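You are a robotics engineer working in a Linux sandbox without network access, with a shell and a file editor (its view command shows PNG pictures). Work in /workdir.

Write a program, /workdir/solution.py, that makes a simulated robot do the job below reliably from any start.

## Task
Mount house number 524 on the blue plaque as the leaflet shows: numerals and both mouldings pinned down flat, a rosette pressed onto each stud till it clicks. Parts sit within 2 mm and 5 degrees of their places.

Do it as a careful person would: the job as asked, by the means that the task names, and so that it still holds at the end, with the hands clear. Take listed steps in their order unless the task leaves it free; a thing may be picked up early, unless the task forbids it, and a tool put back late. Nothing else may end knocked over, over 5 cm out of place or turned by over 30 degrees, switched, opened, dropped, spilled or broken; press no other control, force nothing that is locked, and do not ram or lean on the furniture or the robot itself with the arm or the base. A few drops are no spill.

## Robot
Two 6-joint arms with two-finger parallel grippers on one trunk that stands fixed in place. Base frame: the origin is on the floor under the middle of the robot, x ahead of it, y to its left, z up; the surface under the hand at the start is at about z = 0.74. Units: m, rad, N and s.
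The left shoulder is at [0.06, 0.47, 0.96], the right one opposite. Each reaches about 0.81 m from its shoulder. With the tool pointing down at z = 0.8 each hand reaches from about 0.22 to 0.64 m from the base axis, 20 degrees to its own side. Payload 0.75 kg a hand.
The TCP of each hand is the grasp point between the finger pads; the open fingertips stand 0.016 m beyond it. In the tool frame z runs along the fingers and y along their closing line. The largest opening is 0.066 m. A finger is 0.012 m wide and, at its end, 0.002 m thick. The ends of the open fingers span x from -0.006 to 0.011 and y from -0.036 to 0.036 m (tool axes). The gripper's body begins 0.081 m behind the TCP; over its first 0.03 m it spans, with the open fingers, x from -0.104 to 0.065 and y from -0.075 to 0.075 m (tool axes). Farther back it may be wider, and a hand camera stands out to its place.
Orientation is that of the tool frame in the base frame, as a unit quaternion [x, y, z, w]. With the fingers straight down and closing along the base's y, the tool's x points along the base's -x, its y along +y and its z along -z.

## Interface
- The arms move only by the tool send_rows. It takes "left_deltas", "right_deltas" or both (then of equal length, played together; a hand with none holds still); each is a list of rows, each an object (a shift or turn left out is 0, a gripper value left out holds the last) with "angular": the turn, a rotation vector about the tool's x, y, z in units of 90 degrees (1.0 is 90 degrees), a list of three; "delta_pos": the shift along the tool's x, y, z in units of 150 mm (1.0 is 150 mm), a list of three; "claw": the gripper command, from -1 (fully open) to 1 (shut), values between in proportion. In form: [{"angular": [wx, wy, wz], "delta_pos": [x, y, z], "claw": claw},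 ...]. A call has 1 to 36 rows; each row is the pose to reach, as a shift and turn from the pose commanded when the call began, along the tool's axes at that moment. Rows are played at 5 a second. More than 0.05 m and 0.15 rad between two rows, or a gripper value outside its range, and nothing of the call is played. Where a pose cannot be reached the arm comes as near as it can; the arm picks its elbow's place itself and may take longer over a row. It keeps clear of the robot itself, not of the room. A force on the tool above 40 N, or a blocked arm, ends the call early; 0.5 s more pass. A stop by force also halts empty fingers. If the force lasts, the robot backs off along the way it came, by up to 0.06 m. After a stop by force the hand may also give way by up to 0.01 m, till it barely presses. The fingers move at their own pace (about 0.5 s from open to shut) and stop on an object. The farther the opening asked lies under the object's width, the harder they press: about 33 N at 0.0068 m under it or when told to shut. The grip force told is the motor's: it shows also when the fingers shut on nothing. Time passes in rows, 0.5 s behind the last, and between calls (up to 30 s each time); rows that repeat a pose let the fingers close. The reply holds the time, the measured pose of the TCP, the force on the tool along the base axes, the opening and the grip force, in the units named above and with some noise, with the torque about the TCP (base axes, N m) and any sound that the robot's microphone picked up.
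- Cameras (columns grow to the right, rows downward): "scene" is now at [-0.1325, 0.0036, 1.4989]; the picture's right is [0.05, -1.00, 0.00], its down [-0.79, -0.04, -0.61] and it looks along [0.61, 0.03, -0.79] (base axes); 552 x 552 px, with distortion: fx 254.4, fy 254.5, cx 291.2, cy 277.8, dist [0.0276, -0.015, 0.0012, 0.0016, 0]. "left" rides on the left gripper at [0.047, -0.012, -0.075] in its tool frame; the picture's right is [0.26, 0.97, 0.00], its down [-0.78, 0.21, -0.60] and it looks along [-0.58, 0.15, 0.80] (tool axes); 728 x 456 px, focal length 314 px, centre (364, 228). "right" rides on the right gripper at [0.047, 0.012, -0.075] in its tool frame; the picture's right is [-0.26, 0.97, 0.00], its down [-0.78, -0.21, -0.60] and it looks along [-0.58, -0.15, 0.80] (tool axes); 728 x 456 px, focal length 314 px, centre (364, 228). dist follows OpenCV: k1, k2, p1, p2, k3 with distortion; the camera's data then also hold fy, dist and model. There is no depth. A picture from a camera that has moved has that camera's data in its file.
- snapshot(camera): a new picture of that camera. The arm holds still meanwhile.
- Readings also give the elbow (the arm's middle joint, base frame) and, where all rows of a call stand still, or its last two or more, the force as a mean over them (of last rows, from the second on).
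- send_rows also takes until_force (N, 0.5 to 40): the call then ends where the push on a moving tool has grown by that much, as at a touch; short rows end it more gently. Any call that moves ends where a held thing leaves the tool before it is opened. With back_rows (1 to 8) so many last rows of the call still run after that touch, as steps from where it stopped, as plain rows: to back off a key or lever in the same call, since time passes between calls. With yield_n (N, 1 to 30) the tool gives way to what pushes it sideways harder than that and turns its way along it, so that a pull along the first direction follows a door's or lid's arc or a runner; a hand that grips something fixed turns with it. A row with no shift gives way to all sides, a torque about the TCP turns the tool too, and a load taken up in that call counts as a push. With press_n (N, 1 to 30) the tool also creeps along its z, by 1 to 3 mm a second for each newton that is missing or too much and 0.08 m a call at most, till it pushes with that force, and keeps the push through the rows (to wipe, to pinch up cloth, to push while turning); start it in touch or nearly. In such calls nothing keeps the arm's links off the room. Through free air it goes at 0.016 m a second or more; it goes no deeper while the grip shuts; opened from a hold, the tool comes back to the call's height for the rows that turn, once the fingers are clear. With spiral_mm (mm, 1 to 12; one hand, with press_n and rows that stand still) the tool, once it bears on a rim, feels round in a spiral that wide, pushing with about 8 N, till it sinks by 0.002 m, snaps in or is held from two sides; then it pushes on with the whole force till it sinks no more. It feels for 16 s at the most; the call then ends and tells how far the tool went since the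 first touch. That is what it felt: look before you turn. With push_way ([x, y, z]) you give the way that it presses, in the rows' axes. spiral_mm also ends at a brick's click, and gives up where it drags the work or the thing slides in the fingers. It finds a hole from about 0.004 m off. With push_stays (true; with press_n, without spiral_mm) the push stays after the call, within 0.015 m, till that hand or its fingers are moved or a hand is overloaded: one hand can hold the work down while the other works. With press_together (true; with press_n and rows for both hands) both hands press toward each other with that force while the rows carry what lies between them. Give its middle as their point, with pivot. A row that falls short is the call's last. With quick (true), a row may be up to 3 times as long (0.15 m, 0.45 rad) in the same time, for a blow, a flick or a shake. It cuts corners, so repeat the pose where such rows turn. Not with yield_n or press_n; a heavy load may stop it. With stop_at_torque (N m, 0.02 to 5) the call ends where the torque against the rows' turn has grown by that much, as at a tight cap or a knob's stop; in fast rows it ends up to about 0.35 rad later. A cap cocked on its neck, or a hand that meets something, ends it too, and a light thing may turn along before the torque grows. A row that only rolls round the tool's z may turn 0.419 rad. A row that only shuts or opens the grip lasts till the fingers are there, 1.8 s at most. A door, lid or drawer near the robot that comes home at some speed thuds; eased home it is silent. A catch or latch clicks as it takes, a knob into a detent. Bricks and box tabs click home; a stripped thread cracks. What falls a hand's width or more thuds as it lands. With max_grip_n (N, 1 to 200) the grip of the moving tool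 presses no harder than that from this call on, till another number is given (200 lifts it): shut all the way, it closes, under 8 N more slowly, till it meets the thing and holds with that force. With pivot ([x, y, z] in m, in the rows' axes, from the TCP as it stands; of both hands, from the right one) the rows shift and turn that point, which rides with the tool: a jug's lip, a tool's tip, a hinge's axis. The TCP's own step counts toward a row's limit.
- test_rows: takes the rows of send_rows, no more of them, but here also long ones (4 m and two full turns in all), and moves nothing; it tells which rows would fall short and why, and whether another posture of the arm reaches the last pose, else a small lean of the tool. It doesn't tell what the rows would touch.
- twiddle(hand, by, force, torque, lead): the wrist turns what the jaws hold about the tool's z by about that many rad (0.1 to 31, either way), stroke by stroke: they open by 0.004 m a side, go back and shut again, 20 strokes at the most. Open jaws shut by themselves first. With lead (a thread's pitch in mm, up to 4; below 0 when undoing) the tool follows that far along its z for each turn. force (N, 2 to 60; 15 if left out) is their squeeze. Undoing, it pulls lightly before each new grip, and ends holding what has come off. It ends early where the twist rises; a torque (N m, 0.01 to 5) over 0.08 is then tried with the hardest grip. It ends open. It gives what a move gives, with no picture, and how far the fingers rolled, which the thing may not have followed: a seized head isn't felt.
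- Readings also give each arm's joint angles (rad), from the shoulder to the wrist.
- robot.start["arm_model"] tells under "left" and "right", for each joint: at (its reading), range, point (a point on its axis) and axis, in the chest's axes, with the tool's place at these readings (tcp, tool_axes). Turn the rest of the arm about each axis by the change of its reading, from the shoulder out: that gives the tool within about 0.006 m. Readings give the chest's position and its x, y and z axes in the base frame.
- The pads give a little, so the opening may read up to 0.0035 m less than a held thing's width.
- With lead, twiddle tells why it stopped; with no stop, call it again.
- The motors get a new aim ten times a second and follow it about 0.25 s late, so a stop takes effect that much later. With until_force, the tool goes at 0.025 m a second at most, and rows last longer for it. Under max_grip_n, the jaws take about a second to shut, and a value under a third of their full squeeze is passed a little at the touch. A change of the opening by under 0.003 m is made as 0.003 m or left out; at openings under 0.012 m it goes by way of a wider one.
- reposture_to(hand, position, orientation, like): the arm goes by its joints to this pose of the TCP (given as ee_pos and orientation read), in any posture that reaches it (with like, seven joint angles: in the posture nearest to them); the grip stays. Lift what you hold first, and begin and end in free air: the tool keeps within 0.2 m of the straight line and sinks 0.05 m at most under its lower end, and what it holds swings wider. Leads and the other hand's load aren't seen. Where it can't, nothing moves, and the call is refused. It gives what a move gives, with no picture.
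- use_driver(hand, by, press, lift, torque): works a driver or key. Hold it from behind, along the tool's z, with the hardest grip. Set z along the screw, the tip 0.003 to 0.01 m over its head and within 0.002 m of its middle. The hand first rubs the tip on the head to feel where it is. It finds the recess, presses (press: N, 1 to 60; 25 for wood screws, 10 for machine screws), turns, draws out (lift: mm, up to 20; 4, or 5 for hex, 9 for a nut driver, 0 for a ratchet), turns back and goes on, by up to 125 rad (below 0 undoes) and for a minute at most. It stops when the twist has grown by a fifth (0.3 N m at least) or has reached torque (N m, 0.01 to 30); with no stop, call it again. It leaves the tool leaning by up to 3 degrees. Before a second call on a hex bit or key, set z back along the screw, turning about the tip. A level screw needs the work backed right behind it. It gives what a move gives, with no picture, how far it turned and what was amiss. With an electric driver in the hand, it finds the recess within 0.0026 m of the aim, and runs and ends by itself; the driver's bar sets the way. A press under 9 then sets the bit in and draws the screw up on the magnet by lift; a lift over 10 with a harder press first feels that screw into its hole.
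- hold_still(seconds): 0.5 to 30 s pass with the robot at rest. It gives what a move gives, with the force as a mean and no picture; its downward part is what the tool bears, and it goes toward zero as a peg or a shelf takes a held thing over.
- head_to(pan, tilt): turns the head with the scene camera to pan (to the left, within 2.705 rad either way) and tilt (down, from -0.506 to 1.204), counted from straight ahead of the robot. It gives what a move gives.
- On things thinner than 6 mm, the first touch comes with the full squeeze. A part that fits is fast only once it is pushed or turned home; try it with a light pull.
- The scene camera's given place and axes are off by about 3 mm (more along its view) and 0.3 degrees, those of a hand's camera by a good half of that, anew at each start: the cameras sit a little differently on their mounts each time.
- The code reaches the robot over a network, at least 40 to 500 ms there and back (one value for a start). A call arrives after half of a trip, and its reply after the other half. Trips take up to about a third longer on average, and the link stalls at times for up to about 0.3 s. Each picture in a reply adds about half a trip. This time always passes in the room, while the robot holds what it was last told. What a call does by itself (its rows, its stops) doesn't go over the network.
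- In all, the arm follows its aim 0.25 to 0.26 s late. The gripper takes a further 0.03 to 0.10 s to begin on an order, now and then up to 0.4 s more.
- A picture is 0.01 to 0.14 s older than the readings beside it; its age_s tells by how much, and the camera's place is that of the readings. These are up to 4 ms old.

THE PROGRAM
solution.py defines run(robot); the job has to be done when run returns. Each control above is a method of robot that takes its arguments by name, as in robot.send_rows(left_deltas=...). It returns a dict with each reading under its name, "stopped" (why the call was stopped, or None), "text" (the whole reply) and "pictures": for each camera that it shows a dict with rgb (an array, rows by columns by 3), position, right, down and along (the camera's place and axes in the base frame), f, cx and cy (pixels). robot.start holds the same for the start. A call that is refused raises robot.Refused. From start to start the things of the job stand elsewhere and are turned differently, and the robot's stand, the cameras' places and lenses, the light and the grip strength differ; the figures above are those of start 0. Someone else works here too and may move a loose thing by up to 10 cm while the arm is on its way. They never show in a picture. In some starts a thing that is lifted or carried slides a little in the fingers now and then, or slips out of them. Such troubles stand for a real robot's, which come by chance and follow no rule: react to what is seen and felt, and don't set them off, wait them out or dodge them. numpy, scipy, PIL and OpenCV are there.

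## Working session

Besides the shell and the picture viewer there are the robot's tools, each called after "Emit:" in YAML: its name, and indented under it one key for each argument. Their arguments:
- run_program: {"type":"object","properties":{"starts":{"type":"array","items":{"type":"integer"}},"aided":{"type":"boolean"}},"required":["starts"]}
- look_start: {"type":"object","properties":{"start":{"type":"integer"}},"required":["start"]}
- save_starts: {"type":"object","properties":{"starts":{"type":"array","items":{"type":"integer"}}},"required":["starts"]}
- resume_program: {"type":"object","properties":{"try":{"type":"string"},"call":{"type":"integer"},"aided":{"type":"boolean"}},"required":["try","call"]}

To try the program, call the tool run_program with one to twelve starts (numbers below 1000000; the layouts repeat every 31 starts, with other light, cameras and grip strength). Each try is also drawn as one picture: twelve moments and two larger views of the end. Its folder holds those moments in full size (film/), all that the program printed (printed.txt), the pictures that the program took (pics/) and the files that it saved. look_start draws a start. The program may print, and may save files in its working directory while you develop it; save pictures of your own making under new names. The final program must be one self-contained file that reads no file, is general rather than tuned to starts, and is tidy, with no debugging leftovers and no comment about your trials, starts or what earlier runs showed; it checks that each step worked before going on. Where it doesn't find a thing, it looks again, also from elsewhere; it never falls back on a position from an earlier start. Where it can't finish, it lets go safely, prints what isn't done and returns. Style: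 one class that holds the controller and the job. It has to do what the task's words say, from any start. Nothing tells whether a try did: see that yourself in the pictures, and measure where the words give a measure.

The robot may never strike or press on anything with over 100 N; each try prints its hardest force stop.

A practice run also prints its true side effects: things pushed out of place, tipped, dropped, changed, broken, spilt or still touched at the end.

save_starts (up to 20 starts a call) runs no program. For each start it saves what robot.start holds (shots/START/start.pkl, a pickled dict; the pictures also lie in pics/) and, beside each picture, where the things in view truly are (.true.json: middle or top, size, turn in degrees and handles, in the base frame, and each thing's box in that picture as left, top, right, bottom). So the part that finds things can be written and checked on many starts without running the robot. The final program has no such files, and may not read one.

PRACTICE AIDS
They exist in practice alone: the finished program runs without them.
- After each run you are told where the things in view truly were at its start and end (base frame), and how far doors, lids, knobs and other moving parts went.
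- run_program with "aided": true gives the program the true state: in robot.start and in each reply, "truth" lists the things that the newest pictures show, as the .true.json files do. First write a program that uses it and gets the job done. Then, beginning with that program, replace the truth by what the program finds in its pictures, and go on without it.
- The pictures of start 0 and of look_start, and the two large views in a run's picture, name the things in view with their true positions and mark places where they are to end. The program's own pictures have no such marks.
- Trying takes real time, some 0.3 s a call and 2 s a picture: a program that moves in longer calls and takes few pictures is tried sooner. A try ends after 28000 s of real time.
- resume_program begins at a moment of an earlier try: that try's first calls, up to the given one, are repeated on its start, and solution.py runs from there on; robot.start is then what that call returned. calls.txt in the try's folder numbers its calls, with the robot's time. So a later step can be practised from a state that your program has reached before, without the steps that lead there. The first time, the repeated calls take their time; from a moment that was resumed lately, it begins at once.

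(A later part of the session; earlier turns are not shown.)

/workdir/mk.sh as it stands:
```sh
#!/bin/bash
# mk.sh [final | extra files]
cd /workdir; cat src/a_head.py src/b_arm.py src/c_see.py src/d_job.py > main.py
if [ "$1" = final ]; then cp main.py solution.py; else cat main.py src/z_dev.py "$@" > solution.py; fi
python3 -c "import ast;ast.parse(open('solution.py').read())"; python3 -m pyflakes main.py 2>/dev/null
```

```bash
cd /workdir; sed -n 381,760p src/d_job.py; cat src/z_dev.py
```

```text
    # ------------------------------------------------------------------ turning a fallen part up, from hand to hand

    @staticmethod
    def crowding(part, holding, held_width):
        """For each grip on a part, a cost that grows as its hand nears the one that holds the part; infinite if they touch."""
        def balls(tool, opening):
            fingers = [(FINGER_BALLS + (0, opening / 2, 0, 0)) * (1, side, 1, 1) for side in (1, -1)]
            middles, radii = np.hsplit(np.vstack([*fingers, PALM_BALLS]), [3])
            return carry(tool, middles), radii

        theirs, their_radii = balls(holding, held_width + 5 * MM)
        others = [balls(grip, width + part.margins[1]) for grip, width in zip(part.grips, part.widths)]
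        room = np.array([(np.linalg.norm(ours[:, None] - theirs, axis=2) - radii - their_radii.T).min() for ours, radii in others])
        return np.where(part.from_above & (room > 0), np.exp(1 - room / (5 * MM)), np.inf)

    def plan_handover(self, giver, step):
        """The pose in which a held part is best offered to the other hand, and the number of that hand's grip on it."""
        part, holding = step.part, inverse(giver.load.held)
        cost = self.placing_strain(step, self.plaque()[None], part.grips)[0].min(1) + 1.5 * ~part.usual
        cost += self.crowding(part, holding, giver.load.width)
        numbers = np.flatnonzero(np.isfinite(cost))
        turns = np.array([pose(turn=turn) for turn in Rotation.random(3000, random_state=step.setbacks).as_matrix()])
        offers = np.vstack([pose((x, y, z)) @ turns for x in (0.34, 0.42) for y in (-0.06, 0, 0.06) for z in (0.89, 0.96)])
        body = carry(offers, part.body[[part.body[:, 0].argmin(), part.body[:, 0].argmax()]])
        giving = self.strain_aloft(giver, offers @ holding) + np.where(np.all(body[..., ::2] > (0.28, CRUISE + 0.03), (1, 2)), 0, np.inf)
        keep = np.argsort(giving)[:2500]
        tools = offers[keep, None] @ part.grips[numbers]
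        total = giving[keep, None] + cost[numbers] + self.strain_aloft(step.arm, tools)
        for best in np.argsort(total, axis=None)[:min(np.isfinite(total).sum(), 200)]:
            offer, number = offers[keep[best // len(numbers)]], numbers[best % len(numbers)]
            if all(self.posture(arm, offer @ tool @ pose((0, 0, -back))) is not None
                   for arm, tool in ((giver, holding), (step.arm, part.grips[number])) for back in (-0.02, STAND_OFF + 0.01)):
                return offer, number
        raise RuntimeError("the hands cannot meet round the part")

    def free_spot(self, arm, part):
        """A pose in which an arm can lay the part that it holds on the bare table."""
        grid = np.meshgrid(np.arange(0.3, 0.6, 0.03), np.arange(-0.6, 0.6, 0.03), part.rest - 4 * MM, np.arange(0, 360, 30) * DEG)
        spots = flat(*(axis.ravel() for axis in grid))
        room = self.clearance_map(carry(self.plaque(), RIM)[:, :2])(carry(spots, part.body)).min(1)
        return spots[np.argmin(self.strain(arm, spots @ inverse(arm.load.held)) + 100 * np.maximum(0.04 - room, 0))]

    def hand_over(self, giver, step):
        """Passes a part to the other hand, which takes it by its face and so can set it in."""
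        part, taker = step.part, step.arm
        for _ in range(3):
            stroke = self.plan_stroke(step, giver.load.origin, np.zeros(part.from_above.sum()))
            if stroke is None:
                break
            self.drag(*stroke)
        offer, choice = self.plan_handover(giver, step)
        grip = part.grips[choice]
        for arm in (giver, taker):
            self.park(arm)
        giver.aloft = True
        self.glide(giver, offer @ inverse(giver.load.held))
        self.check_load(self.look(giver.hand))
        frame, spread, seen = self.true_tool(giver) @ giver.load.held, doubt(6, 1.5), False
        taker.aloft = True
        self.glide(taker, frame @ grip @ pose((0, 0, -STAND_OFF)))
        for back in (0.04, 0.022, 0):
            view = self.look(taker.hand)
            starts = [frame] + [pose(shift) @ frame for shift in np.r_[np.eye(3), -np.eye(3)] * 6 * MM if not seen]
            found = max((self.refine(view, part, start, spread) for start in starts), key=lambda found: found.support)
            if found.support > 0.5:
                frame, spread, seen = found.frame, found.spread, True
            if not (seen or back):
                raise RuntimeError("the offered part cannot be made out")
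            self.glide(taker, frame @ grip @ pose((0, 0, -back)), 0.008, ease=True, opening=part.widths[choice] + part.margins[1])
        self.take_hold(taker, part, frame, choice)
        taker.load.origin = self.free_spot(taker, part)
        opening, giver.load = giver.load.width + 10 * MM, None
        self.set_fingers(giver, opening)
        self.park(giver)
        self.check_load(self.look(taker.hand))

    # ------------------------------------------------------------------ setting a part in

    def holding_at(self, arm, seat, height, offset=(0, 0), yaw=0.0):
        """The tool's pose that has its load so high above a seat on the plaque."""
        return self.plaque() @ seat @ flat(*offset, height, yaw) @ inverse(arm.load.held)

    def pin_heights(self, seat, part, frame):
        """How far the pins of a part at a pose stand above where they are when it is seated."""
        return (carry(inverse(self.plaque() @ seat) @ frame, part.pins) - part.pins)[:, 2]

    def load_height(self, arm, seat):
        return self.pin_heights(seat, arm.load.part, self.true_tool(arm) @ arm.load.held)

    def watch(self, arm, seat=None):
        """Measures the load in the fingers and the plaque under it; tells whether the plaque was seen."""
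        view = self.look(arm.hand)
        self.check_load(view)
        seen = self.sight_plaque(view)
        if seen and seat is not None and arm.load.part is MOULDING and self.load_height(arm, seat).mean() > 6.5 * MM:
            self.measure_standing(view)
        return seen

    def lower(self, arm, seat, offset, *aims):
        """Lowers the load to one height over its seat after the other, till it stands on something; returns its height."""
        for aim in aims:
            self.creep(arm, self.holding_at(arm, seat, aim, offset), learn=False)
            height = self.load_height(arm, seat).mean()
            if height > aim + 3 * MM:
                break
        return height

    def wiggle(self, arm, seat, offset, height):
        """Turns and shifts a part that stands on its pins to and fro under a light push, so that they find their holes."""
        pins = arm.load.part.pins
        line = (pins[1] - pins[0])[:2]
        phases = np.linspace(0, 1, 25)[1:]
        self.move(arm, *[self.holding_at(arm, seat, height, offset + 2 * MM * np.sin(2 * np.pi * phase) * unit(line),
                                         5 * MM / np.linalg.norm(line) * np.sin(6 * np.pi * phase)) for phase in phases], force=5)

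    def measure_standing(self, view):
        """Only one end of a held moulding shows. Standing on both pins it is level, which tells how far it has slid."""
        load = view.arm.load
        frame = self.true_tool(view.arm, view.q) @ load.held
        level = raised(frame @ pose(turn=(0, frame[2, 0], 0)), FACE - load.part.pins[0, 2] - frame[2, 3])
        found = self.refine(view, load.part, level, doubt((8, 0.5, 0.2), (0.3, 0.05, 0.4)))
        if found.support > 0.6 and found.sides[:2].max() >= 2:
            load.taken = load.held = view.arm.mount @ found.seen

    def slip_on(self, arm, seat, offset):
        """Lowers a rosette over its stud; tells whether it went on or stayed standing on the stud's head."""
        for aim in (4 * MM, 1.5 * MM):
            self.creep(arm, self.holding_at(arm, seat, aim, offset), learn=False)
            place = (inverse(self.plaque() @ seat) @ self.true_tool(arm) @ arm.load.held)[:3, 3]
            if place[2] < 3.5 * MM:
                break
            if place[2] > 5 * MM and np.linalg.norm(place[:2] - offset) > 1.9 * MM:
                return False
        self.follow(arm, [self.joints(arm)], force=5)
        return self.load_height(arm, seat).max() < 4.3 * MM

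    def pin_in(self, arm, seat, offset):
        """Lowers a part's pins into their holes, feeling round if it stands on them; tells whether they went in."""
        height = self.lower(arm, seat, offset, 8.5 * MM, 4 * MM, -2 * MM)
        if height > 2.5 * MM:
            self.wiggle(arm, seat, offset, height)
            self.lower(arm, seat, offset, 4 * MM, -2 * MM)
        self.loosen_plaque(1.5 * MM, 0.4 * DEG)
        self.watch(arm, seat)
        return self.load_height(arm, seat).max() < 4.5 * MM

    def engage(self, arm, seat):
        """Brings the load from above its seat into it, with a new aim for each attempt."""
        part = arm.load.part
        for offset in FEELERS:
            self.move(arm, self.holding_at(arm, seat, part.entry + 0.016), stride=0.004, ease=True, learn=True)
            self.creep(arm, self.holding_at(arm, seat, part.entry + 5 * MM, offset))
            self.watch(arm)
            self.snapped = False
            if (self.slip_on if part.snaps else self.pin_in)(arm, seat, offset):
                return
            self.move(arm, raised(self.true_tool(arm), 0.02), stride=0.004, ease=True)
            self.loosen_plaque(1.5 * MM, 0.4 * DEG)
            self.watch(arm)
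        raise RuntimeError("the part did not find its place")

    def place(self, arm, step):
        """Carries the load to its place, sets it in and lets go."""
        for attempt in range(3):
            strain = self.placing_strain(step, self.plaque()[None], inverse(arm.load.held)[None])[0, 0]
            seat = step.seat @ flat(0, 0, 0, step.part.turns[strain.argmin()])
            if self.posture(arm, self.holding_at(arm, seat, 0)) is None:
                self.put_down(arm, step)
                raise RuntimeError("its place is out of reach")
            self.travel(arm, self.holding_at(arm, seat, 0.048))
            before = self.plaque()
            if self.watch(arm) or attempt == 2:
                break
            self.find_plaque(arm)
            if np.linalg.norm((self.plaque() - before)[:2, 3]) < 4 * MM:
                self.travel(arm, self.holding_at(arm, seat, 0.048))
                break
        self.engage(arm, seat)
        step.last_seen = carry(self.plaque(), step.seat[:3, 3])
        self.let_go(arm)

    def let_go(self, arm):
        self.relax(arm)
        opening, arm.load = arm.load.width + arm.load.part.margins[1], None
        self.set_fingers(arm, opening)
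        self.loosen_plaque(2 * MM, 0.5 * DEG)
        self.rise(arm)

    def put_down(self, arm, step):
        """Sets the load back where it was taken."""
        goal = arm.load.origin @ inverse(arm.load.held)
        self.travel(arm, raised(goal, 0.028))
        self.creep(arm, raised(goal, 0.014))
        self.creep(arm, raised(goal, 0.002), learn=False)
        self.note_fall(step, arm.load.origin[:3, 3])
        self.let_go(arm)

    def press(self, arm, step):
        """Presses a rosette that sits on its stud with the shut fingertips till it snaps."""
        def at(height):
            return self.poking(arm, carry(self.plaque(), step.seat[:3, 3]) + (0, 0, height))

        self.travel(arm, at(0.045))
        self.sight_plaque(self.look(arm.hand))
        self.move(arm, at(0.014), stride=0.004, ease=True, learn=True, opening=0)
        self.creep(arm, at(2 * MM), learn=False)
        for force in (11, 14, 17):
            if not self.snapped:
                self.follow(arm, [self.joints(arm)], force=force)
        self.relax(arm)
        self.loosen_plaque(2 * MM, 0.5 * DEG)
        self.rise(arm)

    def judge(self, view, step):
        """A step's part at its place in a view (None if it does not show there), and whether it is seated."""
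        part, seat = step.part, self.plaque() @ step.seat
        fit = self.recognise if step.fallen and part is MOULDING else self.refine
        found = fit(view, part, seat, doubt((0.7, 0.7, 3), part.rocking))
        if found.support < 0.65 or found.count < 30:
            return None, False
        spots = part.pins * (1, 1, 0)
        misses = carry(inverse(seat) @ found.frame, spots) - spots
        return found, np.all(np.abs(misses) < np.array([2.0, 2.0, 2.0 if part.snaps else 3.0]) * MM)

    def inspect(self, arm, step):
        """Judges a step's place from close by, looking again from elsewhere unless the part is plainly seated."""
        found = None
        for height in (0.07, 0.1, 0.085):
            points = carry(self.plaque() @ step.seat, step.part.body[::2])
            around = carry(self.plaque(), np.vstack([RINGS, RIM]))
            worth = np.r_[np.full(len(points), 3 / len(points)), np.full(len(around), 1 / len(around))]
            yaws = heading(self.true_tool(arm) @ FINGERS_DOWN) + np.array([-30, 0, 30]) * DEG * (1 + 2 * (height > 0.07))
            self.travel(arm, self.vantage(arm, np.vstack([points, around]), worth, height, yaws))
            view = self.look(arm.hand)
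            if not self.sight_plaque(self.without(view, (inverse(view.camera) @ self.plaque() @ step.seat, step.part.body))):
                self.find_plaque(arm)
                continue
            view.camera = self.true_tool(arm, view.q) @ arm.mount
            found, seated = self.judge(view, step)
            if seated or (found and height > 0.07):
                return found, seated
        return found, False

    # ------------------------------------------------------------------ the job

    def fetch(self, step):
        """Finds a step's part, draws the plaque within reach if need be, and takes the part; returns the arm that has it."""
        found, step.found = step.found, None
        for leeway in (0.02, 0.03, 0.05, 0.08):
            found = found or self.locate(step)
            if found.support > 0.9:
                step.last_seen = found.frame[:3, 3]
            for _ in range(5):
                taker, picking = self.choose_arms(step, self.levelled(found.frame))
                stroke = self.plan_stroke(step, self.levelled(found.frame), picking)
                if stroke is None:
                    break
                riding = inverse(self.plaque()) @ found.frame if self.is_on_plaque(found.frame) else None
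                self.drag(*stroke)
                found.frame = found.frame if riding is None else self.plaque() @ riding
            for arm in (step.arm, taker):
                self.calibrate(arm)
            found = self.pick(taker, step, found, leeway)
            if taker.load:
                return taker
        raise RuntimeError("the part does not lie still")

    def note_fall(self, step, place):
        """From now on, this part and its like are looked for near a place and in any attitude."""
        for like in self.steps:
            if like.part is step.part:
                like.fallen, like.last_seen = True, place

    def recover(self, step):
        """After a failed check: frees and lifts the hands, and lays down a part that has failed to go in again and again."""
        busy = [arm for arm in self.arms.values() if arm.load or not arm.parked]
        for arm in busy:
            if arm.load and self.gap(arm) < arm.load.width / 2:
                arm.load = None
                self.note_fall(step, self.true_tool(arm)[:3, 3])
            self.relax(arm)
            if not arm.load and self.gap(arm) < FULL_OPEN - 0.005:
                self.set_fingers(arm, self.gap(arm) + 0.012)
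        self.loosen_plaque(3 * MM, 1 * DEG)
        for arm in sorted(busy, key=lambda arm: arm.load is not None):
            self.rise(arm)
            if arm.load:
                arm.load.setbacks += 1
                if arm.load.setbacks >= 2:
                    self.put_down(arm, step)

    def mount(self, step):
        """Does one step of the leaflet and checks it, beginning anew when something fails."""
        troubled = False
        for step.setbacks in range(12):
            try:
                if troubled:
                    troubled = False
                    self.recover(step)
                holder = next((arm for arm in self.arms.values() if arm.load), None) or self.fetch(step)
                arm = step.arm = holder if holder.load.from_above else self.partner(holder)
                if arm is not holder:
                    self.hand_over(holder, step)
                self.place(arm, step)
                if step.part.snaps and not self.snapped:
                    self.press(arm, step)
                clicked = self.snapped
                step.found, seated = self.inspect(arm, step)
                if seated or (step.part.snaps and clicked and step.found):
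                    step.done = True
                    print(f"{step.name}: mounted")
                    return
                print(f"{step.name}: not seated; trying again")
                step.fallen |= step.found is None
            except self.troubles as trouble:
                print(f"{step.name}: {trouble}; trying again")
                troubled = True
        raise RuntimeError(f"the {step.name} could not be mounted")

    def next_step(self):
        """The leaflet's next step, or None. Of like parts, whose order is free, it is the one farthest from the arm."""
        waiting = [step for step in self.steps if not step.done]
        return max((step for step in waiting if step.part is waiting[0].part), default=None,
                   key=lambda step: self.distance(step.arm, self.plaque() @ step.seat))

    def review(self):
        """Looks the finished plaque over, and marks as not done what has come loose since it was mounted."""
        arm = self.steps[-1].arm
        view = self.view_plaque(arm, self.plaque(), 0.12)
        seen = self.sight_plaque(view)
        for step in [step for step in self.steps if not (seen and self.judge(view, step)[1])]:
            step.found, seated = self.inspect(arm, step)
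            step.done = seated or bool(step.part.snaps and step.found)
            if step.done and not seated:
                self.snapped = False
                self.press(step.arm, step)

    def finish(self, step):
        """Lays down what is still held and takes both hands away."""
        for arm in self.arms.values():
            try:
                self.recover(step)
                if arm.load:
                    self.put_down(arm, step)
                self.park(arm)
            except self.troubles as trouble:
                print(f"The {arm.hand} hand could not be cleared: {trouble}")

    def work(self):
        step = self.steps[0]
        try:
            for arm in self.arms.values():
                self.calibrate_mount(arm)
            self.calibrate(self.arms["left"], self.survey())
            for _ in range(3):
                while self.next_step():
                    step = self.next_step()
                    self.mount(step)
                self.review()
                if not self.next_step():
                    break
        except self.troubles as trouble:
            print(f"Stopped: {trouble}")
        self.finish(step)
        missing = [step.name for step in self.steps if not step.done]
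        print("Not done: " + ", ".join(missing) if missing else "House number 524 is mounted.")


def run(robot):
    Mounter(robot).work()

# ---- development harness
import pickle, traceback, sys, time
np.set_printoptions(suppress=True, linewidth=220, legacy='1.25')
class Proxy:
    def __init__(s, robot):
        s.r = robot; s.start = robot.start; s.Refused = robot.Refused; s.log = [('start', {}, s.strip(robot.start), None)]; s.m = None; s.truth = robot.start.get('truth')
    def strip(s, r):
        r = dict(r)
        if r.get('pictures'): r['pictures'] = {c: {k: v for k, v in p.items() if k != 'rgb'} for c, p in r['pictures'].items()}
        return r
    def __getattr__(s, name):
        def call(**kw):
            m = s.m
            st = m and dict(state=m.state.copy(), spread=m.spread.copy(), done=[x.done for x in m.steps], trays=dict(m.trays), step=getattr(m, 'cur', None),
                            arms={h: dict(command=a.command.copy(), play=a.play.copy(), bias=a.bias.copy(), load=a.load and {k: v for k, v in vars(a.load).items() if k != 'part'}) for h, a in m.arms.items()})
            r = getattr(s.r, name)(**kw)
            if r.get('truth'): s.truth = r['truth']
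            s.log.append((name, kw, s.strip(r), st))
            ex = [l for l in r.get('text', '').split('\n') if l.startswith(('heard', 'stopped'))]
            if ex: note('!!', ex)
            return r
        return call
LOG = []; P = None
def note(*a): LOG.append(f'{len(P.log) - 1:4d} ' + ' '.join(str(x) for x in a))
def mm(T): return np.r_[twist(T)[:3] / MM, twist(T)[3:] / DEG].round(1)
def brief(f): return f and f'sup {f.support:.2f} n {f.count} sides {f.sides} {mm(f.frame)}'
class Dev(Mounter):
    def mount(m, step):
        m.cur = [x is step for x in m.steps].index(True); note('=====', step.name, 't', m.now['t']); return super().mount(step)
    def survey(m):
        f = super().survey(); note('survey', mm(f)[[0, 1, 5]], {h: mm(t)[[0, 1, 5]] for h, t in m.trays.items()}); return f
    def measure_plaque(m, v):
        f = super().measure_plaque(v); note('  plaque', v.arm.hand[0], f and f'rings {f.rings} sup {f.support:.2f} n {f.count} d {mm(inverse(f.guess) @ f.seen)} at {mm(f.frame)[[0, 1, 5]]}'); return f
    def spot(m, *a):
        f = super().spot(*a); note('  spot', brief(f)); return f
    def refine(m, view, part, frame, spread, *a):
        f = super().refine(view, part, frame, spread, *a)
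        if sys._getframe(1).f_code.co_name in ('pick', 'judge', 'hand_over'): note('  refine', sys._getframe(1).f_code.co_name, brief(f), 'd', mm(inverse(frame) @ f.frame))
        if sys._getframe(2).f_code.co_name == 'hand_over': note('  offered', f'{f.support:.2f}', f.count, 'd', mm(inverse(m.true_tool(m.partner(view.arm)) @ m.partner(view.arm).load.held) @ f.frame))
        m.lastfit = f; m.fits = getattr(m, "fits", [])[-40:] + [f]; return f
    def recognise(m, *a, **k):
        m.fits = []; f = super().recognise(*a, **k)
        if sys._getframe(1).f_code.co_name != 'spot': note('  recognise', brief(f), 'tilt', round(np.arccos(f.frame[2, 2]) / DEG), [(round(np.arccos(x.frame[2, 2]) / DEG), round(x.support, 2), round(x.rank, 2)) for x in m.fits if hasattr(x, 'rank')])
        return f
    def drag(m, arm, stud, shift):
        note('drag', arm.hand, stud[:2], shift[:2].round(3), 'expect', mm(m.dragged(m.plaque()[None], stud[None], shift[None])[0])[[0, 1, 5]]); super().drag(arm, stud, shift)
    def choose_grip(m, arm, step, lying):
        i = super().choose_grip(arm, step, lying); g = step.part.grips[i]; note('grip', arm.hand, i, 'placer', step.arm.hand, 'lean', round(np.arccos(-g[2, 2]) / DEG), 'tilt', round(np.arccos(lying[2, 2]) / DEG), 'strain', m.strain(arm, lying @ g).round(2), m.placing_strain(step, m.plaque()[None], g[None]).min().round(2)); return i
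    def take_hold(m, arm, part, frame, i):
        m.g = part.grips[i]; note('  hold', arm.hand, 'err', mm(pose(-TIP) @ inverse(frame @ m.g) @ m.true_tool(arm) @ pose(TIP)))
        try: super().take_hold(arm, part, frame, i)
        finally: note('  gap', m.gap(arm), 'F', m.now[arm.hand + '_contact_force'])
    def plan_handover(m, giver, step):
        o, i = super().plan_handover(giver, step); note('handover', giver.hand, 'offer', mm(o), 'grip', i, 'q', m.posture(giver, o @ inverse(giver.load.held)).round(2), m.posture(step.arm, o @ step.part.grips[i]).round(2)); return o, i
    def glide(m, arm, goal, *a, **k):
        super().glide(arm, goal, *a, **k); note('    glide', arm.hand[0], 'err', mm(pose(-TIP) @ inverse(goal) @ m.true_tool(arm) @ pose(TIP)), 'F', m.now[arm.hand + '_contact_force'])
    def check_load(m, v):
        m.fits = []; super().check_load(v); l = v.arm.load; f = next((f for f in m.fits if np.allclose(v.arm.mount @ f.seen, l.held)), None); note('  load', f and f'sup {f.support:.2f} {f.sides}', mm(pose(-TIP) @ l.held @ m.g @ pose(TIP)), 'gap', m.gap(v.arm))
    def creep(m, arm, goal, learn=True):
        super().creep(arm, goal, learn); T = m.true_tool(arm)
        if arm.load and getattr(m, 'seat', None) is not None: note('    creep aim', mm(inverse(m.plaque() @ m.seat) @ goal @ arm.load.held)[:3], 'at', mm(inverse(m.plaque() @ m.seat) @ T @ arm.load.held), 'F', m.push(arm))
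        else: note('    creep err', ((carry(T, TIP) - carry(goal, TIP)) / MM).round(1), 'F', m.push(arm))
    def engage(m, arm, seat):
        m.seat = seat
        try: super().engage(arm, seat)
        finally: m.seat = None
    def wiggle(m, arm, seat, *a):
        super().wiggle(arm, seat, *a); note('    wiggle at', mm(inverse(m.plaque() @ seat) @ m.true_tool(arm) @ arm.load.held), 'F', m.push(arm))
    def press(m, *a):
        note('press'); super().press(*a)
    def follow(m, arm, path, **k):
        super().follow(arm, path, **k)
        if k.get('force', 0) and len(path) == 1: note('    bear', k['force'], 'F', m.now[arm.hand + '_contact_force'], 'at', mm(inverse(m.plaque() @ m.steps[m.cur].seat) @ m.true_tool(arm) @ (arm.load.held if arm.load else pose(TIP)))[:3])
    def measure_standing(m, v):
        super().measure_standing(v); note('  standing', f'sup {m.lastfit.support:.2f} {m.lastfit.sides}', mm(pose(-TIP) @ v.arm.load.held @ m.g @ pose(TIP)))
    def review(m): note('===== review t', m.now['t']); super().review()
    def sink_to(m, arm, goal):
        e = lambda: ((carry(m.true_tool(arm), TIP) - carry(goal, TIP)) / MM).round(1); a = e(); super().sink_to(arm, goal); note('    sink', a, e())
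    def get_in_step(m, arm): note('in step', arm.hand, arm.in_step); super().get_in_step(arm)
    def put_down(m, *a): note('put down'); super().put_down(*a)
    def recover(m, step): note('recover'); super().recover(step)
def run(robot):
    global P, print
    P = Proxy(robot); m = globals().get('Ex', Dev)(P); P.m = m; real = print
    def print(*a): note('>>', *a, traceback.format_exc() if sys.exc_info()[0] not in (None, RuntimeError) else ''); ('mounted' in a[0] and 'House' not in a[0]) or real(*a)
    try: m.work()
    except Exception: real(traceback.format_exc()); note(traceback.format_exc())
    open('notes.txt', 'w').write('\n'.join(LOG) + '\n'); pickle.dump(P.log, open('log.pkl', 'wb'))
```

```bash
cd /workdir; ./mk.sh; wc -l solution.py; tail -3 solution.py
```

```text
1851 solution.py
    try: m.work()
    except Exception: real(traceback.format_exc()); note(traceback.format_exc())
    open('notes.txt', 'w').write('\n'.join(LOG) + '\n'); pickle.dump(P.log, open('log.pkl', 'wb'))
```

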